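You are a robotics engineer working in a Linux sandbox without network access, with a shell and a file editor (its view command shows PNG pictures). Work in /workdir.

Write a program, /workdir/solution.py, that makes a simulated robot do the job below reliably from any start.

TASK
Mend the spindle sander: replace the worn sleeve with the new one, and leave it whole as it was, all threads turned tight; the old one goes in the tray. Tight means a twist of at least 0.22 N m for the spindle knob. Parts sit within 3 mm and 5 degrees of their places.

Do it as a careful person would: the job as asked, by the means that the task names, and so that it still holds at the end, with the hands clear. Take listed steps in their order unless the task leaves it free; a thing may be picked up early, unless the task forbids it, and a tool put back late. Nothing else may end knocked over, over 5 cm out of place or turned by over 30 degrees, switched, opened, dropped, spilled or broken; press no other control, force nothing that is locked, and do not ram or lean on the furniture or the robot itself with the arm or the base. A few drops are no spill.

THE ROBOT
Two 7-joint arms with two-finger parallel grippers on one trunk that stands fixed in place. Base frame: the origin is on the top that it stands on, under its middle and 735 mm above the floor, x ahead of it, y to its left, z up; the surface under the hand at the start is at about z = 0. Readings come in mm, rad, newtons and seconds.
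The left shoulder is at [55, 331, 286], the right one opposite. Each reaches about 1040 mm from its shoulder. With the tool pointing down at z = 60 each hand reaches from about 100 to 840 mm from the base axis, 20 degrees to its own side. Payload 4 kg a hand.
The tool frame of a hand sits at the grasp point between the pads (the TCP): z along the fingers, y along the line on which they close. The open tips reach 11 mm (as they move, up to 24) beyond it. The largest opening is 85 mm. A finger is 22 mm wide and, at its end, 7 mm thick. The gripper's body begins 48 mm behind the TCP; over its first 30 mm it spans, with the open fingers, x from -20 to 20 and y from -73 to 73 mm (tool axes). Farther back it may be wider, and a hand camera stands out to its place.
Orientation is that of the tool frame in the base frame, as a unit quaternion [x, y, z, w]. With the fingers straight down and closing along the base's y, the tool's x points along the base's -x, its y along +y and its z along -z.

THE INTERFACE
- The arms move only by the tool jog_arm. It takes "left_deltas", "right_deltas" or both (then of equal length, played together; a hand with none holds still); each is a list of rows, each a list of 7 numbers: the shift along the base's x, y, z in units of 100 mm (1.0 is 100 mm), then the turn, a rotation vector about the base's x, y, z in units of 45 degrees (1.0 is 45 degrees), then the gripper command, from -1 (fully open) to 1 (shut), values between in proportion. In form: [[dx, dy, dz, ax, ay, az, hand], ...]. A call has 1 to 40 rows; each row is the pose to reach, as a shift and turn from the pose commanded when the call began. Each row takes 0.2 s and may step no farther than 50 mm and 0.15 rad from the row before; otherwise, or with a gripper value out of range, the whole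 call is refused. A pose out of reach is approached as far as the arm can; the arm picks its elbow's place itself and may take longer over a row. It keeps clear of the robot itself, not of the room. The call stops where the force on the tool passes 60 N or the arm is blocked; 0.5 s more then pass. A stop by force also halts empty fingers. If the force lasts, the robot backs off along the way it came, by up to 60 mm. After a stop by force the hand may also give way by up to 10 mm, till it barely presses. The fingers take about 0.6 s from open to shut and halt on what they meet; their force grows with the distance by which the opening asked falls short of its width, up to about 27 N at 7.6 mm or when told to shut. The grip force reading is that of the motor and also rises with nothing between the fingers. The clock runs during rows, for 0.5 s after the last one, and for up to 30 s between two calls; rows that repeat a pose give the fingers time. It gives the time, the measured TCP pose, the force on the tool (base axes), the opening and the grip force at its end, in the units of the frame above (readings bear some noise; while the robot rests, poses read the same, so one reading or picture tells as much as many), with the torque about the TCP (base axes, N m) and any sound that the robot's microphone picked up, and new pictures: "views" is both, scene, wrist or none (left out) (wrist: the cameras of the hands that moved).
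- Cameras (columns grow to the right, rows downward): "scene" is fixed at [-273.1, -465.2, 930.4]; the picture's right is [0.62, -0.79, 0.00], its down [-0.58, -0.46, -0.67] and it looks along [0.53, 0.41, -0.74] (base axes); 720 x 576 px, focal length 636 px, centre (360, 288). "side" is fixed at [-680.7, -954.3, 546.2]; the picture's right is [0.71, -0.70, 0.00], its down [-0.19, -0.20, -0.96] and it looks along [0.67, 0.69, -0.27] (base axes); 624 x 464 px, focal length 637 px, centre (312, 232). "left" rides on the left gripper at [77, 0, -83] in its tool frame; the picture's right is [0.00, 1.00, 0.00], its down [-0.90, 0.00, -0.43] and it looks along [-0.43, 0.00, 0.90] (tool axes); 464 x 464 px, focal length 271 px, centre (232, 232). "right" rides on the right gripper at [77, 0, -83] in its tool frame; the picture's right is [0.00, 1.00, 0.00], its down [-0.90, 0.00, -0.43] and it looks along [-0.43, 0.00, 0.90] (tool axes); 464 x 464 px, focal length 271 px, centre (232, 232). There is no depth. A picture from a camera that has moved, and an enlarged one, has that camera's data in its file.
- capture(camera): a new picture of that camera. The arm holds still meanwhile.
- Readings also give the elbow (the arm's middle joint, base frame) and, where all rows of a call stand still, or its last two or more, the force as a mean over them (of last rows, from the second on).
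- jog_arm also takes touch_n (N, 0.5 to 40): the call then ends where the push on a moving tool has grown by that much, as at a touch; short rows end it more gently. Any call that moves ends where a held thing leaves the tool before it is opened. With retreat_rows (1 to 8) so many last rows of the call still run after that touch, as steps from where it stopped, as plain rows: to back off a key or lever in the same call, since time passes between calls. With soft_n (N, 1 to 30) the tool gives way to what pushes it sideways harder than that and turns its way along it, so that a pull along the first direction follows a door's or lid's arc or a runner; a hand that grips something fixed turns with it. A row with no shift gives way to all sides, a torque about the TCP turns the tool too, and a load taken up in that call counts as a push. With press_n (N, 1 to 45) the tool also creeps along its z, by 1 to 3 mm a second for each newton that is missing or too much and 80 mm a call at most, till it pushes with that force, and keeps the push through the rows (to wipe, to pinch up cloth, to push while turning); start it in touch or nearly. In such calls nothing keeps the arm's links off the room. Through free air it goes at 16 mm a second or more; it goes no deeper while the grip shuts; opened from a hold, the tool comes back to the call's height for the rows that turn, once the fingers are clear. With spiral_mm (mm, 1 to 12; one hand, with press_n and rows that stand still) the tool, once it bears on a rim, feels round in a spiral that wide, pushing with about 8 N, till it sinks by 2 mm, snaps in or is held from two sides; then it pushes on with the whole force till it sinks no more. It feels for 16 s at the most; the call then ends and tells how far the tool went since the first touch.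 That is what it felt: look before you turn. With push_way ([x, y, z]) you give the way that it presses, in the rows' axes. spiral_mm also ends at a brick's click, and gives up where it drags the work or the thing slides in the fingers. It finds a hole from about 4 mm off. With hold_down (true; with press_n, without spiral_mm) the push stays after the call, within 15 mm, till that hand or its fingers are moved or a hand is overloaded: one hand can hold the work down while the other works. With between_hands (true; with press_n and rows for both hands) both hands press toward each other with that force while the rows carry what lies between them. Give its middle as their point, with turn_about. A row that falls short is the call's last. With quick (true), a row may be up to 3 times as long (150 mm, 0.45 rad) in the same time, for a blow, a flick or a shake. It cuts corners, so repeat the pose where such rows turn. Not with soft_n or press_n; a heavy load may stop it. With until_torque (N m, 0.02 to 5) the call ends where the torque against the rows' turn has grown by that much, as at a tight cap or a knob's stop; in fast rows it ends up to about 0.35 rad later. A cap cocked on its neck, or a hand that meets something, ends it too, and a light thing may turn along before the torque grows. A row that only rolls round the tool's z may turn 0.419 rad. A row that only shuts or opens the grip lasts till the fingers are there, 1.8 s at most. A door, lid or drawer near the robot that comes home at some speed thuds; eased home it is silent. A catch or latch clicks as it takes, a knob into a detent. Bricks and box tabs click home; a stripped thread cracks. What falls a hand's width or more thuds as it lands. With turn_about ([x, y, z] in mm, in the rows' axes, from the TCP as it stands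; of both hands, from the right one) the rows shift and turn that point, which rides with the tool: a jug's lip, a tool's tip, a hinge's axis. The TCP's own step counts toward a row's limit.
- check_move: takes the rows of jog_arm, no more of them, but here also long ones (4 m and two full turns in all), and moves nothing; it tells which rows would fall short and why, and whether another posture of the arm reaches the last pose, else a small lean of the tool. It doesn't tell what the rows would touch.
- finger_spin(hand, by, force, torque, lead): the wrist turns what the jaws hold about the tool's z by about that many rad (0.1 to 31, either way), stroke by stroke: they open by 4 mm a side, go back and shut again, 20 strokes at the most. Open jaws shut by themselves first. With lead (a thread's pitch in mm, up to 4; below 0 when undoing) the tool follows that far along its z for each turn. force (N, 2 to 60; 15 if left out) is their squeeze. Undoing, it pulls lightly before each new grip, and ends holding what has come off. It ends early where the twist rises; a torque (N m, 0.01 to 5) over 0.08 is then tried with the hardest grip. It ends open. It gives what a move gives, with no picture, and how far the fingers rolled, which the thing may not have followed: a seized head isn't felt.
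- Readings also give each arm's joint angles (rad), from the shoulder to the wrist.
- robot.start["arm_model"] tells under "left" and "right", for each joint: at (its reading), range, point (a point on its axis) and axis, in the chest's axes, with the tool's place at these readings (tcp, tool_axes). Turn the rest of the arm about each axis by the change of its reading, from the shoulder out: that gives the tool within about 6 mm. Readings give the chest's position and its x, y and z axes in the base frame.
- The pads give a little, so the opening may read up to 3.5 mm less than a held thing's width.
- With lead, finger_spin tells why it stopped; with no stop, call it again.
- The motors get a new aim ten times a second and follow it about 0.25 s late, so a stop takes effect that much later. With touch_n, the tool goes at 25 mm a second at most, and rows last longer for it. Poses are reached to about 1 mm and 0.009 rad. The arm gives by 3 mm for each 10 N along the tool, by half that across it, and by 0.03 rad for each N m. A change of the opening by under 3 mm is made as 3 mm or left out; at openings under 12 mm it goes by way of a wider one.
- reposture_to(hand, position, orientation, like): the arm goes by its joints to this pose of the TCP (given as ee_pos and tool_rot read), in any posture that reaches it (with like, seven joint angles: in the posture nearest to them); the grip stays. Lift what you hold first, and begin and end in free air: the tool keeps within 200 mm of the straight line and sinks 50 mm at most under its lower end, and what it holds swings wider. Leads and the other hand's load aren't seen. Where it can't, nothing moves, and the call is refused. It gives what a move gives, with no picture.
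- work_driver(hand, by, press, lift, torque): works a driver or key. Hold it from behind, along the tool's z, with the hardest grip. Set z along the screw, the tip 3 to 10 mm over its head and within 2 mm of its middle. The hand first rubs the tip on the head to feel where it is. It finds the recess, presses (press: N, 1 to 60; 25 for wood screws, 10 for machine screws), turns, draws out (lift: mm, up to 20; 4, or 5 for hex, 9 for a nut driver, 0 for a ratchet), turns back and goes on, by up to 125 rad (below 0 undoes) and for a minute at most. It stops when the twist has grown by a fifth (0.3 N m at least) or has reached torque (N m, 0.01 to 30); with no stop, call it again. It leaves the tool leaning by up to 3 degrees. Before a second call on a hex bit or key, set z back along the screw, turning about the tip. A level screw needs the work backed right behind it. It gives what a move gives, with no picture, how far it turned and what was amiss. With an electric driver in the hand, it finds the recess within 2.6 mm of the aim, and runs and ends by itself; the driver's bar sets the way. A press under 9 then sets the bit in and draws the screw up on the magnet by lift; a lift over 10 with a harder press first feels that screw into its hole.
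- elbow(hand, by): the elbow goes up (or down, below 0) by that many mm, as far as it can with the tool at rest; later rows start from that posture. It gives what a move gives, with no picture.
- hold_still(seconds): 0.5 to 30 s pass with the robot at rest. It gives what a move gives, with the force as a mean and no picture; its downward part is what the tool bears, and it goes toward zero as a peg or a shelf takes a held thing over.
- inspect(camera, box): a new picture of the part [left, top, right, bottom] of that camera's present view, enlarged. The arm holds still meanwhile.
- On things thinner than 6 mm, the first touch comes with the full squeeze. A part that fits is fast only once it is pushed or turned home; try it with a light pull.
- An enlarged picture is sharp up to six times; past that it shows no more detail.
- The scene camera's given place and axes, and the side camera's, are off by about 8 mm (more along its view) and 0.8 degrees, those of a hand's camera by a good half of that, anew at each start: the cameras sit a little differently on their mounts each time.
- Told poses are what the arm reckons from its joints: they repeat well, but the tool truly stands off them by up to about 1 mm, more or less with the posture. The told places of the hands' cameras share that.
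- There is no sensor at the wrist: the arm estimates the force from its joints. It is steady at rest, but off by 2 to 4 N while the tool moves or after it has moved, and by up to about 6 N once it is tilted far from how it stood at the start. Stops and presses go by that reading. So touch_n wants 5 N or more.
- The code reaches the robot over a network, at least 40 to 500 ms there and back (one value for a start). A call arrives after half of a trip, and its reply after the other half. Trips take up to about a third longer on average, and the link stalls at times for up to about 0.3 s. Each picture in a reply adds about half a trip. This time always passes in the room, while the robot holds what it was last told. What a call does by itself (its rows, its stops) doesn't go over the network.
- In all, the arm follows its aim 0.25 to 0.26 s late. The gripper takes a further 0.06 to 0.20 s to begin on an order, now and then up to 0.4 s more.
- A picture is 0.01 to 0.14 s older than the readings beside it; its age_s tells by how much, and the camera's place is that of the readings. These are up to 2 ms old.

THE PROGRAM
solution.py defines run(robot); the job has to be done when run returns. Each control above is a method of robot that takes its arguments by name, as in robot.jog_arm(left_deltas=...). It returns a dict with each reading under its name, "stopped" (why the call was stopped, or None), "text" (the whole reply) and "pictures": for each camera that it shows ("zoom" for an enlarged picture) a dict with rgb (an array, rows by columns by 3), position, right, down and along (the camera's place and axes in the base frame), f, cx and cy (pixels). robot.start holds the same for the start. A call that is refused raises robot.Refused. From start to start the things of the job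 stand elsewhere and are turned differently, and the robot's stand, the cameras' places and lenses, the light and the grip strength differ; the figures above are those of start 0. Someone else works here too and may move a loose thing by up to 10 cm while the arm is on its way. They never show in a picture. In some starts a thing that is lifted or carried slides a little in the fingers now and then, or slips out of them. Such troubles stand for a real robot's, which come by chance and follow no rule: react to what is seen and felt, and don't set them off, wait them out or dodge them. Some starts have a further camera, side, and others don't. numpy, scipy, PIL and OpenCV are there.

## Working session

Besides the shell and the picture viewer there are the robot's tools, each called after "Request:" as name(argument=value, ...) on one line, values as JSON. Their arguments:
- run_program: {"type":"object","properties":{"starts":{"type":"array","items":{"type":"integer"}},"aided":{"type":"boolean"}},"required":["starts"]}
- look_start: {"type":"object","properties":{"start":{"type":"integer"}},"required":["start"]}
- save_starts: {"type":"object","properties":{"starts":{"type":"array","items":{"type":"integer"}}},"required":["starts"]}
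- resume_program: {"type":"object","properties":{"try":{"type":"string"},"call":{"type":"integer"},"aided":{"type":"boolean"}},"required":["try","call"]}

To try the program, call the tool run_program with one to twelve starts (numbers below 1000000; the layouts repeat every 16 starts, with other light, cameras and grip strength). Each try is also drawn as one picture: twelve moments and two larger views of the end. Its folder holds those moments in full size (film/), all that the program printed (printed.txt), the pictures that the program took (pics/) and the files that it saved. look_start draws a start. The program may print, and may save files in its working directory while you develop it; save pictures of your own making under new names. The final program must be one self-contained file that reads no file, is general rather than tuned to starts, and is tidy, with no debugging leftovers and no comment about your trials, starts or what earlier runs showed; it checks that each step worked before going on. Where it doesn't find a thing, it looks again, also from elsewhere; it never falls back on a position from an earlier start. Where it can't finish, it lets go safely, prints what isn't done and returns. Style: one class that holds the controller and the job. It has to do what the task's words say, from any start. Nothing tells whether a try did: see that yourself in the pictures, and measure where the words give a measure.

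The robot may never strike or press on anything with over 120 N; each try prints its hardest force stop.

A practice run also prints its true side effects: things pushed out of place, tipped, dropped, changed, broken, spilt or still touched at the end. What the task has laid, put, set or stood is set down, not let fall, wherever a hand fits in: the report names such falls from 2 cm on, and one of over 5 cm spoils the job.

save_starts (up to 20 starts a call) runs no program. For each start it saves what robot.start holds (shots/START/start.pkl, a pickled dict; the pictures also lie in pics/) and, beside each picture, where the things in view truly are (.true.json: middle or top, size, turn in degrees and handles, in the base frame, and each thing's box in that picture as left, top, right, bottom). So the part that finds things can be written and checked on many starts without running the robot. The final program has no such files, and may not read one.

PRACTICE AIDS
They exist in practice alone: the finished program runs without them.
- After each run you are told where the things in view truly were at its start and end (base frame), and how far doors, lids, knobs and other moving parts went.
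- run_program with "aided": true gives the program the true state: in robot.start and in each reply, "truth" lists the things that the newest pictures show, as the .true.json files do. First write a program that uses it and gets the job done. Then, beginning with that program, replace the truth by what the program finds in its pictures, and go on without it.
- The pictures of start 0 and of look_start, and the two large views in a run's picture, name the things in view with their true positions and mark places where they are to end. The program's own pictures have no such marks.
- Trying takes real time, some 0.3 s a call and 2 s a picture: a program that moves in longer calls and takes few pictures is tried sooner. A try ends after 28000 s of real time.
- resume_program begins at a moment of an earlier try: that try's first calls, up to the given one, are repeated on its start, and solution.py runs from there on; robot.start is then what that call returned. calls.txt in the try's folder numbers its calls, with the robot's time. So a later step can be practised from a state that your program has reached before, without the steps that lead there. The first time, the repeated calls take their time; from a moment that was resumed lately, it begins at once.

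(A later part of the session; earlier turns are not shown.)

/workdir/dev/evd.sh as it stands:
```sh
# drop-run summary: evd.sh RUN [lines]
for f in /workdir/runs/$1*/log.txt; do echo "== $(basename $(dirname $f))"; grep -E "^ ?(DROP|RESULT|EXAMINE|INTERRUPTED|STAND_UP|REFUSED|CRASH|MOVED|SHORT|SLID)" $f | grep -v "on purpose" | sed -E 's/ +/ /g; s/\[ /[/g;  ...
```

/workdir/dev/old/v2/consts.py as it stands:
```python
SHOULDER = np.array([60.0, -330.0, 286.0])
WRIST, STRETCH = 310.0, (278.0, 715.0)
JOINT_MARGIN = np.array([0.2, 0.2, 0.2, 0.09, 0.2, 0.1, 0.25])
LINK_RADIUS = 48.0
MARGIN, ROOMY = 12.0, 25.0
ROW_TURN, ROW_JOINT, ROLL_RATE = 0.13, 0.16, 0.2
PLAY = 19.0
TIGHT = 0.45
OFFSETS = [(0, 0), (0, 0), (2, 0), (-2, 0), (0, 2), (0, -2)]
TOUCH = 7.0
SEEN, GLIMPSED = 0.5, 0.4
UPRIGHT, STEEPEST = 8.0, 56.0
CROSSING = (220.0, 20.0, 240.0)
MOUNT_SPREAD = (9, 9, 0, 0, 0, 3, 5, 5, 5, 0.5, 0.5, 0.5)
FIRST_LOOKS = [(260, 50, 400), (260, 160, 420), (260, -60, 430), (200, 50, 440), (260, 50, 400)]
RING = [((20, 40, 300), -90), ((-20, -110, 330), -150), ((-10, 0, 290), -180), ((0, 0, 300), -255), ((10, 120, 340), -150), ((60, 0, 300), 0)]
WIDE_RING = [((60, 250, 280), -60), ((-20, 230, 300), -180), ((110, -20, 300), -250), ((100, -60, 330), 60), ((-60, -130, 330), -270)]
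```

```bash
cd /workdir/dev; sh evd.sh 043
```

```text
== 043_start55
OK 31|OK 166|DROP collar [30 74 152]|EX 0.88 [236 154 39] 0 e=[0 -0 0] tilt 0/0|OK 42|DROP washer [147 -35 149]|EX 0.91 [328 28 4] 0 e=[-0 -0 0] tilt 0/0|OK 51|OK 30|SLID #55 [-0 -0 2] [0 -0 0] err=[0 -0 0] tilt 0/0|SHORT 3.2|OK 35|DROP washer [166 -42 139]|EX 0.87 [346 19 4] 0 e=[0 -0 0] tilt 0/0|!the washer left the fingers|EX 0.89 [346 19 4] 0 e=[-0 -0 0] tilt 0/0|OK 93|DROP collar [20 37 160]|EX 0.93 [212 122 39] 0 e=[0 -0 0] tilt 0/0|MOVED #85 0.00 off=inf |EX False 0.36|EX 0.91 [212 123 39] 0 e=[0 0 0] tilt 0/0|MOVED #91 0.00 off=inf |EX 0.70 [212 121 39] 0 e=[0 -1 0] tilt 0/0|MOVED #95 0.00 off=inf |EX 0.80 [212 122 39] 0 e=[0 -0 0] tilt 0/0|MOVED #99 0.00 off=inf |EX 0.90 [211 122 39] 0 e=[-0 -0 0] tilt 0/0|MOVED #103 0.00 off=inf |EX 0.83 [212 122 40] 0 e=[0 -0 1] tilt 0/0|MOVED #107 0.00 off=inf |!the fingers didn't get round the collar|EX 0.91 [211 122 39] 0 e=[-0 -0 0] tilt 0/0|MOVED #111 0.00 off=inf |EX 0.92 [212 122 39] 0 e=[0 -0 0] tilt 0/0|MOVED #116 0.00 off=inf |EX False 0.37|EX 0.92 [212 122 39] 0 e=[0 -0 0] tilt 0/0|MOVED #122 0.00 off=inf |EX 0.70 [212 121 39] 0 e=[0 -1 0] tilt 0/0|MOVED #126 0.00 off=inf |EX 0.89 [211 122 39] 0 e=[-0 -0 0] tilt 0/0|MOVED #130 0.00 off=inf |EX 0.90 [212 122 39] 0 e=[0 -0 0] tilt 0/0|MOVED #134 0.00 off=inf |!the fingers didn't get round the collar|EX 0.80 [212 123 39] 0 e=[0 0 0] tilt 0/0|MOVED #138 0.00 off=inf |EX 0.82 [211 121 40] 0 e=[-0 -1 1] tilt 0/0|MOVED #142 0.00 off=inf |EX False 0.28|EX 0.91 [212 123 39] 0 e=[0 0 0] tilt 0/0|MOVED #148 0.00 off=inf |EX 0.93 [212 122 39] 0 e=[0 -0 0] tilt 0/0|MOVED #153 0.00 off=inf |EX False 0.39|EX 0.94 [212 122 39] 0 e=[0 -0 0] tilt 0/0|MOVED #160 0.00 off=inf |EX False 0.47|EX 0.94 [212 122 39] 0 e=[0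 -0 0] tilt 0/0|MOVED #167 0.00 off=inf |!the fingers didn't get round the collar|EX 0.92 [212 122 39] 0 e=[0 -0 0] tilt 0/0|MOVED #171 0.00 off=inf |EX 0.93 [212 122 39] 0 e=[0 -0 0] tilt 0/0|MOVED #176 0.00 off=inf |EX 0.93 [212 122 39] 0 e=[0 -0 0] tilt 0/0|MOVED #181 0.00 off=inf |EX 0.92 [212 122 39] 0 e=[0 -0 0] tilt 0/0|MOVED #186 0.00 off=inf |
== 043_start56
OK 27|DROP knob [-60 61 72]|EX 0.57 [118 82 51] 90 e=[0 1 0] tilt 90/90|UP|OK 226|DROP collar [9 -21 158]|EX 0.90 [205 -4 39] 0 e=[0 0 0] tilt 0/180|UP|OK 92|DROP washer [-88 152 98]|EX 0.95 [116 195 4] 0 e=[0 0 0] tilt 0/0|OK 56|DROP worn sleeve [53 224 70]|EX 0.71 [265 250 43] 0 e=[0 0 0] tilt 0/0|OK 33|MOVED #71 0.12 off=inf |EX 0.55 [23 -203 37] 0 e=[0 0 0] tilt 0/0|DROP new sleeve [-138 -244 106]|EX 0.85 [-10 -249 21] 90 e=[0 0 0] tilt 90/90|UP|OK 148|DROP washer [-105 153 116]|EX 0.93 [100 193 4] 0 e=[0 0 0] tilt 0/0|OK 69|DROP collar [32 -72 125]|EX 0.86 [210 -43 39] 0 e=[0 -0 0] tilt 0/180|OK 47|DROP knob [-38 41 158]|EX 0.72 [176 122 48] 54 e=[-0 0 0] tilt 54/54|UP|2 !there is no way for the knob|UP|2 !there is no way for the knob|UP|2 !there is no way for the knob|UP|REFUSED reposture_to it found no way there; nothing moved|UP|2 !there is no way for the knob|UP|2 !there is no way for the knob|RESULT knob FAILED there is no way for the knob|UP|!there is no way for the knob|
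== 043_start57
OK 30|OK 168|DROP collar [46 -73 139]|EX 0.85 [225 56 39] 0 e=[2 0 0] tilt 0/0|OK 53|DROP washer [105 -10 146]|EX 0.91 [332 106 4] 0 e=[2 0 0] tilt 0/180|UP|OK 79|OK 37|OK 32|DROP washer [137 -47 125]|EX 0.88 [317 69 4] 0 e=[1 0 0] tilt 0/180|OK 56|DROP collar [18 -40 159]|EX 0.83 [208 106 47] 55 e=[1 0 1] tilt 55/55|UP|OK 101|DROP knob [-59 -57 111]|EX 0.78 [121 83 45] 0 e=[1 0 0] tilt 0/0|OK 257|MOVED #108 0.21 off=inf |EX 0.71 [327 192 68] 0 e=[2 -0 -0] tilt 0/0|DROP guard [112 39 68]|EX 0.80 [375 173 49] 100 e=[1 0 -0] tilt 100/100|UP|SLID #123 [1 -0 -1] [-0 -3 -0] err=[0 0 -0] tilt 96/96|UP|2 !there is no way for the guard|UP|2 !there is no way for the guard|UP|MOVED #132 0.16 off=inf |EX 0.84 [36 -126 49] 100 e=[0 1 -0] tilt 100/100|4 !the fingers didn't close on the guard|RESULT guard FAILED the fingers didn't close on the guard|
== 043_start58
OK 28|OK 179|DROP collar [46 -72 110]|EX 0.90 [226 -2 39] 0 e=[-0 0 0] tilt 0/0|OK 50|DROP washer [143 -46 64]|EX 0.91 [323 20 4] 0 e=[-0 -0 0] tilt 0/0|OK 64|DROP worn sleeve [55 237 96]|EX 0.61 [267 311 43] 0 e=[-0 -0 0] tilt 0/0|OK 38|DROP new sleeve [-43 -122 171]|EX False 0.33|EX False 0.23|EX False 0.35|EX False 0.38|EX False 0.18|!the new sleeve is nowhere to be seen|RESULT new sleeve FAILED the new sleeve is nowhere to be seen|
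```

```bash
cd /workdir; ls; ls dev; wc -l dev/*.py; cat dev/b.sh
```

```text
dev
devlib.py
e1.py
e10.py
e11.py
e12.py
e13.py
e2.py
e3.py
e4.py
e5.py
e6.py
e7.py
e8.py
e9.py
kin.py
mk.sh
mont.py
pics
runs
shots
solution.py
start0
summ.py
t1.py
t2.py
b.sh
cal.pkl
cal0.npy
cal2.pkl
cols.pkl
consts.py
d1.py
d2.py
drop.py
ed.py
ev.py
evd.sh
exp_head.py
geo.py
geo_old.py
job.py
lg.sh
m1.py
m2.py
m3.py
m4.py
m5.py
m6.py
m7.py
m8.py
mock.py
motion.py
old
r1.py
r2.py
r3.py
r4.py
r5.py
r6.py
r7.py
r8.py
rec.py
rp.py
shapes.py
shapes_old.py
spy.py
tri.py
truthdev.py
v1.py
v2.py
v3.py
v4.py
vision.py
x1.py
    19 dev/consts.py
     7 dev/d1.py
     9 dev/d2.py
    29 dev/drop.py
     9 dev/ed.py
    13 dev/ev.py
    18 dev/exp_head.py
   205 dev/geo.py
   149 dev/geo_old.py
   449 dev/job.py
    49 dev/m1.py
    28 dev/m2.py
    42 dev/m3.py
    18 dev/m4.py
     8 dev/m5.py
    17 dev/m6.py
     8 dev/m7.py
    11 dev/m8.py
    82 dev/mock.py
   238 dev/motion.py
    19 dev/r1.py
    30 dev/r2.py
    31 dev/r3.py
    11 dev/r4.py
    15 dev/r5.py
    13 dev/r6.py
    12 dev/r7.py
    21 dev/r8.py
    13 dev/rec.py
    20 dev/rp.py
    84 dev/shapes.py
    58 dev/shapes_old.py
    83 dev/spy.py
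    20 dev/tri.py
   104 dev/truthdev.py
    67 dev/v1.py
    15 dev/v2.py
    41 dev/v3.py
    33 dev/v4.py
   286 dev/vision.py
    21 dev/x1.py
  2405 total
cd /workdir/dev; cat geo.py shapes.py consts.py motion.py vision.py job.py $( [ "$1" = final ] || echo spy.py $1 ) > ../solution.py
```

```bash
cd /workdir; cat dev/geo.py dev/shapes.py dev/consts.py
```

```text
import contextlib
import itertools

import cv2
import numpy as np
from scipy.spatial.transform import Rotation

UP = np.array([0.0, 0.0, 1.0])
DOWN = np.diag([-1.0, 1.0, -1.0])


def rotation(vector):
    return cv2.Rodrigues(np.asarray(vector, float))[0]


def turn_between(a, b):
    """The rotation vector that takes the orientation of pose a to that of pose b."""
    return Rotation.from_matrix(b[..., :3, :3] @ a[..., :3, :3].swapaxes(-1, -2)).as_rotvec()


def frame(origin=(0, 0, 0), yaw=0.0, axes=np.eye(3)):
    pose = np.eye(4)
    pose[:3, :3] = rotation(UP * np.radians(yaw)) @ axes
    pose[:3, 3] = origin
    return pose


def mapped(pose, points):
    """The points, moved by the pose or by each of a stack of poses."""
    return np.asarray(points, float) @ pose[..., :3, :3].swapaxes(-1, -2) + (pose[:, None] if pose.ndim > 2 else pose)[..., :3, 3]


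def local(pose, points):
    return (np.asarray(points, float) - pose[:3, 3]) @ pose[:3, :3]


def shifted(pose, shift):
    return frame(shift) @ pose


def turned(pose, vector, pivot):
    return frame(pivot, axes=rotation(vector)) @ frame(-np.asarray(pivot, float)) @ pose


def line(start, end):
    """Poses in short steps on the straight way from start to end."""
    shift, turn = (end - start)[:3, 3], turn_between(start, end)
    count = int(max(np.linalg.norm(shift) / ROW_SHIFT, np.linalg.norm(turn) / ROW_TURN)) + 1
    return [shifted(turned(start, turn * share, start[:3, 3]), shift * share) for share in np.arange(1, count + 1) / count]


def heading(pose):
    return np.degrees(np.arctan2(pose[1, 0], pose[0, 0]))


def tilt(pose):
    return np.degrees(np.arccos(np.clip(pose[2, 2], -1, 1)))


def circle(radius, corners=40, lobe=0.0, centre=(0, 0), arc=(0, 360)):
    angle = np.radians(np.linspace(*arc, corners, endpoint=arc[1] - arc[0] < 360))
    return np.c_[np.cos(angle), np.sin(angle)] * (radius + lobe * np.cos(5 * angle))[:, None] + centre


def rectangle(x0, x1, y0, y1):
    return np.array([[x0, y0], [x1, y0], [x1, y1], [x0, y1]], float)


def block(x0, x1, y0, y1, z0, z1):
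    """A solid is (round, pose, half sizes): a box, or a cylinder along its z."""
    low, high = np.array([x0, y0, z0], float), np.array([x1, y1, z1], float)
    return False, frame((low + high) / 2), np.abs(high - low) / 2


def rod(radius, start, end):
    start, end = np.array(start, float), np.array(end, float)
    length = np.linalg.norm(end - start)
    z = (end - start) / length
    x = np.cross(z, np.eye(3)[np.argmin(np.abs(z))])
    x /= np.linalg.norm(x)
    return True, frame((start + end) / 2, axes=np.c_[x, np.cross(z, x), z]), np.array([radius, radius, length / 2])


def post(radius, z0, z1, x=0.0, y=0.0):
    return rod(radius, (x, y, z0), (x, y, z1))


def placed(pose, solids):
    return [(is_round, pose @ own, half) for is_round, own, half in solids]


def distance(solid, points):
    is_round, pose, half = solid
    p = np.abs(local(pose, points))
    gap = np.stack([np.hypot(p[..., 0], p[..., 1]), p[..., 2]], -1) - half[1:] if is_round else p - half
    return np.linalg.norm(np.maximum(gap, 0), axis=-1) + np.minimum(gap.max(-1), 0)


def gaps(clouds, solids, most=25.0):
    """For each cloud of points its least distance from the solids, up to most."""
    gap, middle = np.full(len(clouds), most), clouds.mean(1)
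    spread = np.linalg.norm(clouds - middle[:, None], axis=-1).max(1)
    for solid in solids:
        near = distance(solid, middle) - spread < gap
        if near.any():
            gap[near] = np.minimum(gap[near], distance(solid, clouds[near]).min(1))
    return gap


def hidden(solids, points, eye, grow=0.0):
    """Which of the points lie behind any of the solids, seen from the eye."""
    is_round, poses, half = (np.array(part) for part in zip(*solids))
    half = half[:, None] + grow
    start = (eye - poses[:, None, :3, 3]) @ poses[:, :3, :3]
    ray = (points - eye) @ poses[:, :3, :3] + 1e-9
    a, b = (-half - start) / ray, (half - start) / ray
    enter, leave = np.minimum(a, b).max(-1), np.maximum(a, b).min(-1)
    square = (ray[..., :2] ** 2).sum(-1)
    middle = -(ray * start)[..., :2].sum(-1) / square
    root = np.sqrt(np.maximum(middle ** 2 - ((start[..., :2] ** 2).sum(-1) - half[..., 0] ** 2) / square, 0))
    root[~is_round] = np.inf
    enter, leave = np.maximum(enter, middle - root), np.minimum(leave, middle + root)
    return ((enter < leave) & (enter < 0.98) & (leave > 0)).any(0)


def skin(solids, step):
    """Points that cover the surface of the solids."""
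    points = []
    for is_round, pose, half in solids:
        grid = np.stack(np.meshgrid(*[np.linspace(-1, 1, int(2 * h / step) + 2) for h in half]), -1).reshape(-1, 3)
        grid = grid[np.abs(grid).max(1) > 0.999]
        if is_round:
            grid[:, :2] *= (np.abs(grid[:, :2]).max(1) / (np.hypot(*grid[:, :2].T) + 1e-9))[:, None]
        points.append(mapped(pose, grid * half))
    return np.vstack(points)


def edges(outline, z0, z1, step=3.0, hole=False):
    """Samples on the edges of an upright prism; a row is point, tangent and the normals of the two faces."""
    corner = np.c_[outline, np.zeros(len(outline))]
    side = np.roll(corner, -1, 0) - corner
    length = np.linalg.norm(side, axis=1)
    along = side / length[:, None]
    normal = np.cross(along, UP) * (-1 if hole else 1)
    rows = []
    for i in range(len(corner)):
        count = max(1, round(length[i] / step))
        for share in (np.arange(count) + 0.5) / count:
            point = corner[i] + share * side[i]
            rows.append([point + UP * z1, along[i], UP, normal[i]])
            rows.append([point + UP * z0, along[i], -UP, normal[i]])
        count = 0 if hole else int((z1 - z0) / step)
        for share in (np.arange(count) + 0.5) / max(count, 1):
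            rows.append([corner[i] + UP * (z0 + share * (z1 - z0)), UP, normal[i - 1], normal[i]])
    return np.array(rows)


def carried(pose, rows):
    """Edge samples, moved by the pose."""
    rows = rows @ pose[:3, :3].T
    rows[:, 0] += pose[:3, 3]
    return rows


def lattice(*ranges):
    return np.stack(np.meshgrid(*ranges, indexing="ij"), -1).reshape(-1, len(ranges)).astype(float)


def project(view, camera, points):
    p = local(camera, points)
    return p[..., :2] / np.maximum(p[..., 2:], 1.0) * view["f"] + view["centre"]


def in_picture(view, pixels):
    return ((pixels > 4) & (pixels < np.array(view["image"].shape[1::-1]) - 5)).all(-1)


def trace(view, camera, rows):
    """Where the edge samples lie in the picture, and there the directions along the edge and out of the thing."""
    pixels = project(view, camera, rows[:, 0])
    along = project(view, camera, rows[:, 0] + 0.1 * rows[:, 1]) - pixels
    along /= np.linalg.norm(along, axis=1, keepdims=True) + 1e-9
    across = along[:, ::-1] * (-1, 1)
    outward = project(view, camera, rows[:, 0] + 0.1 * (rows[:, 2] + rows[:, 3])) - pixels
    return pixels, along, across * np.copysign(1, (outward * across).sum(1, keepdims=True))


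def sample(image, pixels):
    flat = pixels.reshape(-1, 2).astype(np.float32)
    count = len(flat)
    grid = np.resize(flat, (count // 500 + 1, 500, 2))
    values = cv2.remap(image, grid, None, cv2.INTER_LINEAR, borderMode=cv2.BORDER_REPLICATE)
    return values.reshape(-1, *image.shape[2:])[:count].reshape(*pixels.shape[:-1], *image.shape[2:])


def nearest_edges(view, pixels, along, across, reach):
    """The picture's best edge within reach across each pixel, and whether there is one."""
    steps = np.arange(-reach - 1, reach + 1.1, 0.5)
    line = pixels[:, None] + steps[:, None] * across[:, None]
    profile = sum(sample(view["image"], line + side * along[:, None]) for side in (-1, 0, 1)) / 3
    slope, steps = np.linalg.norm(profile[:, 2:] - profile[:, :-2], axis=-1), steps[1:-1]
    best = np.argmax((slope * np.exp(-0.5 * (steps / reach) ** 2))[:, 1:-1], axis=1) + 1
    before, peak, after = (slope[np.arange(len(best)), best + side] for side in (-1, 0, 1))
    offset = steps[best] + np.clip(0.25 * (before - after) / np.minimum(before - 2 * peak + after, -1e-6), -0.5, 0.5)
    return pixels + across * offset[:, None], (peak > FAINT_EDGE) & (peak >= np.maximum(before, after))


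def ring(radius, bore, height):
    return {"solids": [post(radius, 0, height)], "radius": radius, "height": height, "size": max(2 * radius, height), "period": 0,
            "edges": np.vstack([edges(circle(radius), 0, height), edges(circle(bore, 24), 0, height, hole=True)])}


def hand_solids(opening):
    """The gripper in its tool frame; the first seven solids are those that its camera can see."""
    half, tip = opening / 2, tip_reach(opening)
    fingers = [block(-x, x, side * (half + y0), side * (half + y1), tip - z0, tip - z1) for side in (-1, 1)
               for x, y0, y1, z0, z1 in ((11, 0, 7, 38, 0), (11, 7, 13, 38, 5), (19, 1, 33, 66, 38))]
    return fingers + [block(-19, 19, -72, 72, -98, -48), post(39, -200, -92), block(-56, -30, -19, 19, -116, -74),
                      block(58, 98, -14, 14, -122, -76), block(36, 84, -46, 46, -162, -136)]


def tip_reach(opening):
    return 24 - 57 * (1 - np.sqrt(1 - ((opening / 2 - 6) / 57) ** 2))


# Each thing has its own frame, with z up from its foot. The sander's is on the bench under the spindle,
# with x toward the guard's pins. "grip" is the TCP's height over the foot and the width between the pads.
# "shut" is how far the fingers are shut on a thing that a full squeeze would press out of round.
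PLATE, PLATE_TOP, DRUM_TOP, SPINDLE_TOP, PIN_TOP, PINS, TRAY_FLOOR = 104.5, 32.0, 112.0, 144.0, 52.0, 64.0, 6.0
BENCH = (-228.0, 256.0, -620.0, 520.0)
PITCH = 1.5
BOARD = frame((-96, 0, 0), axes=rotation((0, -np.radians(59), 0)))
ROOF = np.vstack([[[6.2, -25], [6.2, 25]], circle(20, 6, centre=(-70, 5), arc=(90, 180)), circle(20, 6, centre=(-70, -5), arc=(180, 270))])
SLEEVE = {**ring(21.2, 19, 74.2), "grip": (69, 41), "shut": 37, "seat": (0, 0, 36), "entry": DRUM_TOP - 2}
THINGS = {
    "sander": {
        "solids": [block(-PLATE, PLATE, -PLATE, PLATE, 0, PLATE_TOP), block(*BENCH, -60, 0), post(18.5, PLATE_TOP, DRUM_TOP),
                   post(6, DRUM_TOP, SPINDLE_TOP), post(26, PLATE_TOP, 36), block(PINS - 3, PINS + 3, -15, 15, 0, PIN_TOP),
                   block(BENCH[1], 600, -2000, 2000, -60, 2000)],
        "edges": edges(rectangle(-PLATE, PLATE, -PLATE, PLATE), PLATE_TOP - 1, PLATE_TOP, 5)[::2]},
    "guard": {
        "solids": [block(-66, 6, -25, 25, 134, 137), block(-5, 5, -25, 25, 28, 134), block(-26, 26, -25, 25, 0, 28),
                   post(25, 134, 137, x=-65)],
        "edges": np.vstack([edges(ROOF, 134, 137), edges(rectangle(-5, 5, -25, 25), 28, 134, 5),
                            edges(rectangle(-26, 26, -25, 25), 0, 28, 5)]),
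        "grip": (118, 50), "seat": (PINS, 0, PLATE_TOP), "entry": PIN_TOP, "radius": 36, "height": 137, "size": 137, "period": 360},
    "knob": {
        "solids": [post(20, 14, 26), post(11, 0, 14)],
        "edges": np.vstack([edges(circle(17.75, 60, lobe=2.9), 14.3, 25.7), edges(circle(11, 24), 0, 14)]),
        "grip": (31, 39), "seat": (0, 0, 134), "entry": SPINDLE_TOP - 1, "radius": 20, "height": 26, "size": 40, "period": 72},
    "collar": {**ring(12.8, 6.6, 14.2), "grip": (25.3, 26), "seat": (0, 0, 120), "entry": SPINDLE_TOP},
    "washer": {**ring(23, 6.6, 8.3), "grip": (22.7, 46), "seat": (0, 0, 112), "entry": SPINDLE_TOP},
    "worn sleeve": SLEEVE,
    "new sleeve": SLEEVE,
    "tray": {
        "solids": [block(-75, 75, -60, 60, 0, TRAY_FLOOR), block(-75, -69, -60, 60, 0, 35), block(69, 75, -60, 60, 0, 35),
                   block(-75, 75, -60, -54, 0, 35), block(-75, 75, 54, 60, 0, 35)],
        "edges": np.vstack([edges(rectangle(-75, 75, -60, 60), 0, 35, 6),
                            edges(rectangle(-69, 69, -54, 54), TRAY_FLOOR, 35, 6, hole=True)]),
        "height": 35, "size": 150, "period": 180},
    "leaflet": {
        "solids": placed(BOARD, [block(0, 309, -210, 210, -12, 0)]) + [block(-10, 96, -210, 210, 0, 130)],
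        "edges": carried(BOARD, edges(rectangle(0, 309, -210, 210), -1, 0, 10)[::2]),
        "height": 265, "size": 420, "period": 360},
}
WHOLE = {"solids": THINGS["sander"]["solids"] + placed(frame(THINGS["guard"]["seat"]), THINGS["guard"]["solids"]) + [post(23, 36, 160)],
         "edges": np.vstack([THINGS["sander"]["edges"], carried(frame(THINGS["guard"]["seat"]), THINGS["guard"]["edges"])])}

# A colour is a range of log(red / green), log(blue / green) and log(green).
STEEL = ((-0.08, -0.22, -1.1), (0.11, 0.05, 0.2))
YELLOW = ((0.08, -4.0, -1.6), (0.45, -0.56, 0.2))
COLOURS = {"guard": YELLOW, "collar": YELLOW, "washer": STEEL, "leaflet": STEEL,
           "knob": ((-0.1, -0.25, -5.0), (0.14, 0.1, -0.95)), "new sleeve": ((0.45, -0.9, -4.0), (4.0, 0.15, 0.2)),
           "worn sleeve": ((0.04, -0.4, -1.5), (0.17, -0.17, -0.5)), "tray": ((0.05, -0.45, -0.7), (0.17, -0.2, 0.2))}
COLOUR_FRINGE = np.array([0.06, 0.08, 0.25], np.float32)
FAINT_EDGE, CLEAR_EDGE = 0.018, 0.1

# How a thing can come to rest: turns about its own z, then about its y, in degrees. The first is upright.
RESTS = {"guard": [(0, 0), (0, -64.5), (0, 90), (0, 100.4), (90, 90), (-90, 90), (0, 180)],
         "knob": [(0, 0), (0, 180), (18, 54.5), (54, 54.5), (18, 90), (54, 90)],
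         "collar": [(0, 0), (0, 90)], "worn sleeve": [(0, 0), (0, 90)], "new sleeve": [(0, 0), (0, 90)]}
# How far from upright a thing may be let go and still rocks back onto its foot, in degrees.
ROCKS_BACK = {"guard": 14, "knob": 16, "collar": 30, "washer": 20, "new sleeve": 15, "worn sleeve": 15}
STAND = [post(54, 0, 50, x=10), post(45, 50, 100, x=10), block(-125, 72, -30, 30, 88, 122),
         rod(22, (-15, 0, 115), (-175, 0, 900)), post(52, 0, 340, 60, 330), post(52, 0, 340, 60, -330)]
# Where else the pads may take a thing: the width, the heading of the line on which they close (None for any), the points.
SITES = {"guard": [(50, 90, [(0, 0, 55), (0, 0, 85), (0, 0, 112)]), (10, 0, [(0, y, z) for y in (-10, 10) for z in (55, 80)])],
         "knob": [(39, None, [(0, 0, 19)])], "collar": [(26, None, [(0, 0, 7)])], "washer": [(46, None, [(0, 0, 6.5)])],
         "worn sleeve": [(41, None, [(0, 0, 37)])], "new sleeve": [(41, None, [(0, 0, 17), (0, 0, 57)])]}
SHOULDER = np.array([60.0, -330.0, 286.0])
HOME, SWIVEL = np.array([1.1, 0.3, 0, 1.4, 0, 1.4, 0]), np.array([0.7, 0, 1, 0, 0, 0, 0])
PARKED = (-1.0, 0.04, 0, 1.36, 0, 1.74)
LEVERS = np.array([550, 600, 400, 500, 330, 330, 100])
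JOINT_MARGIN = np.array([0.2, 0.2, 0.2, 0.09, 0.2, 0.1, 0.25])
LINK_RADIUS = 48.0
MARGIN, ROOMY = 12.0, 25.0
ROW_SHIFT, ROW_TURN, ROLL_RATE = 12.0, 0.13, 0.2
PLAY = 19.0
TIGHT = 0.45
OFFSETS = [(0, 0), (0, 0), (2, 0), (-2, 0), (0, 2), (0, -2)]
TOUCH, FIRM = 7.0, (14.0, 14.0, 20.0)
SEEN, GLIMPSED = 0.5, 0.4
UPRIGHT, STEEPEST = 8.0, 72.0
OVERHEAD = 240.0
MOUNT_SPREAD = (9, 9, 0, 0, 0, 3, 5, 5, 5, 0.5, 0.5, 0.5)
FIRST_LOOKS = [(260, 50, 400), (220, 90, 440), (260, -60, 430), (200, 20, 440), (260, 50, 400)]
RING = [((20, 40, 300), -90), ((-20, -110, 330), -150), ((-10, 0, 290), -180), ((0, 0, 300), -255), ((10, 120, 340), -150), ((60, 0, 300), 0)]
WIDE_RING = [((60, 250, 280), -60), ((-20, 230, 300), -180), ((110, -20, 300), -250), ((100, -60, 330), 60), ((-60, -130, 330), -270)]
```

```bash
cd /workdir; cat dev/motion.py
```

```text
class SanderMender:
    """Changes the sanding sleeve with the right hand, guided by that hand's camera.

    A step that goes amiss but can be tried again raises InterruptedError; one that can't, RuntimeError.
    """

    def __init__(self, robot):
        self.robot = robot
        self.reading = robot.start
        self.aim, self.opening = self.tool(), 85.0
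        camera = robot.start["pictures"]["right"]
        axes = np.c_[camera["right"], camera["down"], camera["along"]]
        self.mount = np.linalg.inv(self.tool()) @ frame(camera["position"], axes=Rotation.from_matrix(axes).as_matrix())
        self.place, self.last_seen, self.unseen = {}, {}, []
        self.fitted = {"guard", "knob", "collar", "washer", "worn sleeve"}
        self.held = self.in_hand = self.sighted = self.span = self.usual = None
        self.random = np.random.default_rng(0)

    # ------------------------------------------------------------------ the arms and the room round them

    def tool(self, hand="right"):
        return frame(self.reading[hand + "_ee_pos"], axes=Rotation.from_quat(self.reading[hand + "_tool_rot"]).as_matrix())

    def angles(self, hand="right"):
        return np.array(self.reading[hand + "_joint angles"], float)

    def kinematics(self, postures, hand="right"):
        """For each set of joint angles: the tool's pose, and each joint's point and axis."""
        model = self.robot.start["arm_model"][hand]
        points, axes = np.array(model["point"])[..., None], np.array(model["axis"])[..., None]
        turns = np.subtract(postures, model["at"])[..., None, None] * axes
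        links = np.tile(np.eye(4), (len(postures), 7, 1, 1))
        links[..., :3, :3] = Rotation.from_rotvec(turns.reshape(-1, 3)).as_matrix().reshape(-1, 7, 3, 3)
        links[..., :3, 3:] = points - links[..., :3, :3] @ points
        chain = frame(self.robot.start["chest position"], axes=np.transpose(self.robot.start["chest axes"]))
        for joint in range(7):
            chain = links[:, joint] = chain @ links[:, joint]
        return (chain @ frame(model["tcp"], axes=np.transpose(model["tool_axes"])),
                (links[..., :3, :3] @ points + links[..., :3, 3:])[..., 0], (links[..., :3, :3] @ axes)[..., 0])

    def solve(self, goals, postures, hand="right", free=(1, 1, 0, 1, 1, 1, 1)):
        """Turns the free joints from the postures till the tool is at the goals. Returns the new postures and
        how far (rad) each keeps within the joints' ranges; that is negative, too, for a goal that isn't reached."""
        for _ in range(14):
            poses, points, axes = self.kinematics(postures, hand)
            miss = np.c_[(goals - poses)[:, :3, 3] / 1000, turn_between(poses, goals)]
            reached = np.abs(miss).max(1) < 0.001
            if reached.all():
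                break
            slopes = np.dstack([np.cross(axes, poses[:, None, :3, 3] - points) / 1000, axes]) * np.reshape(free, (7, 1))
            step = (slopes @ np.linalg.solve(slopes.transpose(0, 2, 1) @ slopes + 1e-4 * np.eye(6), miss[..., None]))[..., 0]
            postures = postures + step / np.maximum(2 * np.abs(step[:, :6]).max(1, keepdims=True), 1)
        low, high = np.transpose(self.robot.start["arm_model"][hand]["range"])
        postures = (postures + np.pi) % (2 * np.pi) - np.pi
        return postures, np.where(reached, (np.minimum(postures - low, high - postures) - JOINT_MARGIN).min(1), -1)

    def obstacles(self, hand="right", skip=()):
        other = "left" if hand == "right" else "right"
        points = self.kinematics([self.angles(other)], other)[1][0]
        solids = STAND + [rod(60, points[a], points[b]) for a, b in ((0, 1), (1, 3), (3, 5), (5, 6))]
        solids += placed(self.tool(other), [block(-60, 100, -75, 75, -170, 24)])
        for name, pose in self.place.items():
            if name not in skip:
                solids += placed(pose, THINGS[name]["solids"])
        return solids

    def hand_points(self, opening=None, load=True):
        """Points on an empty hand with that opening or, with none, on the right hand as it is."""
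        solids = hand_solids(opening or (self.span + 2 if self.held else self.opening))
        if self.held and load and not opening:
            solids += placed(self.in_hand, THINGS[self.held]["solids"])
        return skin(solids, 16)

    def arm_gaps(self, joints, solids):
        links = [np.linspace(joints[:, a], joints[:, b], 8, axis=1) for a, b in ((2, 3), (3, 5), (5, 6))]
        return gaps(np.hstack(links), solids, ROOMY + LINK_RADIUS) - LINK_RADIUS

    def prospects(self, goals, stops, opening=None, skip=(), least=2.5):
        """For tool poses, each to be entered from a stop before it: a cost that grows as the room for hand and arm
        shrinks and is endless where there is none, and the best posture at the stop."""
        points, solids = self.hand_points(opening, load=False), self.obstacles(skip=skip) + self.unseen
        costs, postures, fit = np.full(len(goals), np.inf), np.tile(HOME, (len(goals), 1)), np.arange(len(goals))
        for rise, share in ((3, 0), (25, 0), (3, 0.35), (3, 0.7)):
            poses = goals[fit] + share * (stops[fit] - goals[fit])
            fit = fit[gaps(mapped(poses, points) + rise * UP, solids) > least]
        fit = fit[gaps(mapped(stops[fit], self.hand_points(opening)), self.obstacles() + self.unseen) > 3]
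        for swivel in (0, 0.4, -0.4, 0.8, -0.8):
            todo = fit[costs[fit] > 30 * abs(swivel)]
            if len(todo):
                there, slack = self.solve(goals[todo], np.tile(HOME + swivel * SWIVEL, (len(todo), 1)))
                before, slack_before = self.solve(stops[todo], there)
                room = np.minimum(*(self.arm_gaps(self.kinematics(angles)[1], solids) for angles in (there, before)))
                slack = np.minimum(slack, slack_before)
                cost = 30 * abs(swivel) + 100 * np.maximum(0.2 - slack, 0) + ROOMY - room + 3 * np.abs(there[:, 6])
                better = (slack > 0) & (room > 5) & (np.abs(before - there).max(1) < 0.8) & (there[:, 5] > 0.3) & (cost < costs[todo])
                costs[todo[better]], postures[todo[better]] = cost[better], before[better]
        fit = costs < np.inf
        costs[fit] += sum(2 * (ROOMY - gaps(mapped(goals[fit], points) + rise * UP, solids)) for rise in (10, 20))
        return costs, postures

    def route(self, goal, hand="right"):
        """The postures at the corners of a clear way to the goal's posture, or None. Two trees of ways grow from
        the two ends till they meet: first round things and ever higher over them, and then at random."""
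        points, solids = self.hand_points(85 if hand == "left" else None), self.obstacles(hand) + self.unseen
        ends = np.array([self.solve(self.tool(hand)[None], self.angles(hand)[None], hand, np.ones(7))[0][0], goal])
        low, high = np.transpose(self.robot.start["arm_model"][hand]["range"]) + (JOINT_MARGIN, -JOINT_MARGIN)

        def room(postures):
            poses, joints, _ = self.kinematics(postures, hand)
            return np.minimum(gaps(mapped(poses, points), solids), self.arm_gaps(joints, solids))

        def advance(start, end):
            steps = np.linspace(start, end, int(np.abs(end - start) @ LEVERS / 25) + 2)
            needed = np.minimum((room_at_ends + np.abs(steps[:, None] - ends) @ LEVERS / 50).min(1), MARGIN)
            return steps[int(np.cumprod(room(steps[1:]) > needed[1:]).sum())]

        def grow(tree, target):
            branch = min(tree, key=lambda branch: np.abs(branch[-1] - target) @ LEVERS)
            tree.append(branch + [advance(branch[-1], target)])
            return tree[-1][-1]

        def targets():
            poses = self.kinematics(ends, hand)[0]
            yield 0, goal
            for height, spread, side, roll in itertools.product((0, 15, 35, 60, 90, 130, 180), (0, 30, 60), (0, 1), (0, 1)):
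                shift = (*self.random.normal(0, spread, 2), poses[:, 2, 3].max() + height - poses[side, 2, 3])
                lifted, slack = self.solve(shifted(poses[side], shift)[None], ends[[side]], hand)
                if slack[0] > 0:
                    yield side, np.r_[lifted[0, :6], ends[roll, 6]]
            for count in range(300):
                near = trees[count % 2][self.random.integers(len(trees[count % 2]))][-1]
                yield count % 2, np.clip(near + self.random.normal(0, 0.08 * (1 + count % 5), 7), low, high)

        room_at_ends, trees = room(ends) - 1.5, [[[end]] for end in ends]
        for side, target in targets():
            tip = grow(trees[side], target)
            if np.array_equal(grow(trees[1 - side], tip), tip):
                corners, path = trees[0][-1] + trees[1][-1][-2::-1], [ends[0]]
                while len(corners) > 1:
                    clear = (i for i in range(len(corners) - 1, 1, -1) if np.array_equal(advance(corners[0], corners[i]), corners[i]))
                    corners = corners[next(clear, 1):]
                    path.append(corners[0])
                return path
        return None

    # ------------------------------------------------------------------ moving

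    def check_grip(self):
        if self.held and (self.reading["right_width"] < max(self.span / 2, self.opening + 1.5) or "left the tool" in self.reading["text"]):
            name, self.held = self.held, None
            self.last_seen[name] = (self.tool() @ self.in_hand)[:3, 3]
            raise InterruptedError(f"the {name} left the fingers")

    def swing(self, path, hand="right"):
        """Takes the arm through the postures, in steps so short that it keeps to the straight way between them."""
        for start, end in itertools.pairwise(path):
            steps = np.linspace(start, end, int(np.abs(end - start)[:6].max() / 0.5) + 2)[1:]
            for posture, pose in zip(steps, self.kinematics(steps, hand)[0]):
                self.reading = self.robot.reposture_to(hand=hand, position=pose[:3, 3].tolist(), like=posture.tolist(),
                                                       orientation=Rotation.from_matrix(pose[:3, :3]).as_quat().tolist())
                self.aim = self.tool()
                self.check_grip()
                if self.reading["stopped"] or np.linalg.norm((self.tool(hand) - pose)[:3, 3]) > 8:
                    raise InterruptedError("the arm was stopped on its way")

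    def travel(self, options, opening=None, lead_in=lambda goal: np.zeros(3), **limits):
        """Goes for the best of the (cost, tool pose) options that the hand can reach and returns it, or None.
        lead_in gives the shift from that pose to the place before it at which the hand stops."""
        if not options:
            return None
        costs, goals = (np.array(part) for part in zip(*options))
        extra, postures = self.prospects(goals, np.array([shifted(goal, lead_in(goal)) for goal in goals]), opening, **limits)
        costs = costs + extra + 3 * np.abs(postures - self.angles()).max(1)
        for best in np.argsort(costs)[:min(np.isfinite(costs).sum(), 4)]:
            if opening and opening < self.opening:
                self.set_opening(opening)
            path = self.route(postures[best])
            if path is not None:
                self.swing(path)
                if opening and opening > self.opening:
                    self.set_opening(opening)
                return goals[best]
        return None

    def rows(self, path):
        """As many of the poses as one call can take, as its rows."""
        rows, last, before = [], np.zeros(3), self.aim
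        for pose in path[:40]:
            turn = turn_between(self.aim, pose)
            turn = min(turn, turn * (1 - 2 * np.pi / max(np.linalg.norm(turn), 1e-6)), key=lambda t: np.linalg.norm(t - last))
            if rows and np.linalg.norm(turn - last) > np.linalg.norm(turn_between(before, pose)) + 0.01:
                break
            rows.append(np.r_[(pose - self.aim)[:3, 3] / 100, turn / (np.pi / 4), max(1 - 2 * self.opening / 85, -1)].tolist())
            last, before = turn, pose
        return rows

    def play(self, path, bound=False, **options):
        """Moves the tool along the path and tells whether it was stopped. Bound is a hand that bears on something."""
        stopped = False
        while path and not stopped:
            rows = self.rows(path)
            self.reading = self.robot.jog_arm(right_deltas=rows, **options)
            stopped = bool(self.reading["stopped"]) or "out of reach" in self.reading["text"]
            self.aim = path[len(rows) - 1] if bound and not stopped else self.tool()
            path = path[len(rows):]
        self.check_grip()
        return stopped

    def set_opening(self, opening, bound=False):
        self.opening = opening
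        self.play([self.aim] * 2, bound=bound)

    def nudge(self, goal):
        self.play(line(self.aim, goal) + [goal])

    def rise(self, height):
        self.play(line(self.aim, shifted(self.aim, UP * height)))

    def withdraw(self, height):
        """Takes the hand up, straight or back along its fingers, as far as that way is clear."""
        points, solids, paths = self.hand_points(), self.obstacles(), []
        for way in (UP, -self.aim[:3, 2]):
            poses = np.array([self.aim] + line(self.aim, shifted(self.aim, way * height / max(way[2], 0.7))))
            room = gaps(mapped(poses, points), solids, MARGIN)
            clear = (room > min(room[0] - 2, 2)) & (self.solve(poses, np.tile(self.angles(), (len(poses), 1)))[1] > -0.06)
            last = np.argmax((4 * room + poses[:, 2, 3])[:np.cumprod(clear[1:]).sum() + 1])
            paths.append(((4 * room[last] + poses[last, 2, 3]) // 10, list(poses[1:last + 1])))
        self.play(max(paths, key=lambda path: path[0])[1])

    def sink(self, goal, careful=(), way=UP, touch=TOUCH):
        """Feels its way in to the goal, slowly near the careful heights. Tells whether it touched."""
        left, path = (self.aim - goal)[:3, 3] @ way, []
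        while left > 0:
            left = max(left - (2 if any(-5 < goal[2, 3] + left - mark < 9 for mark in careful) else 5), 0)
            path.append(shifted(goal, way * left))
        return self.play(path or [goal], touch_n=touch)
```

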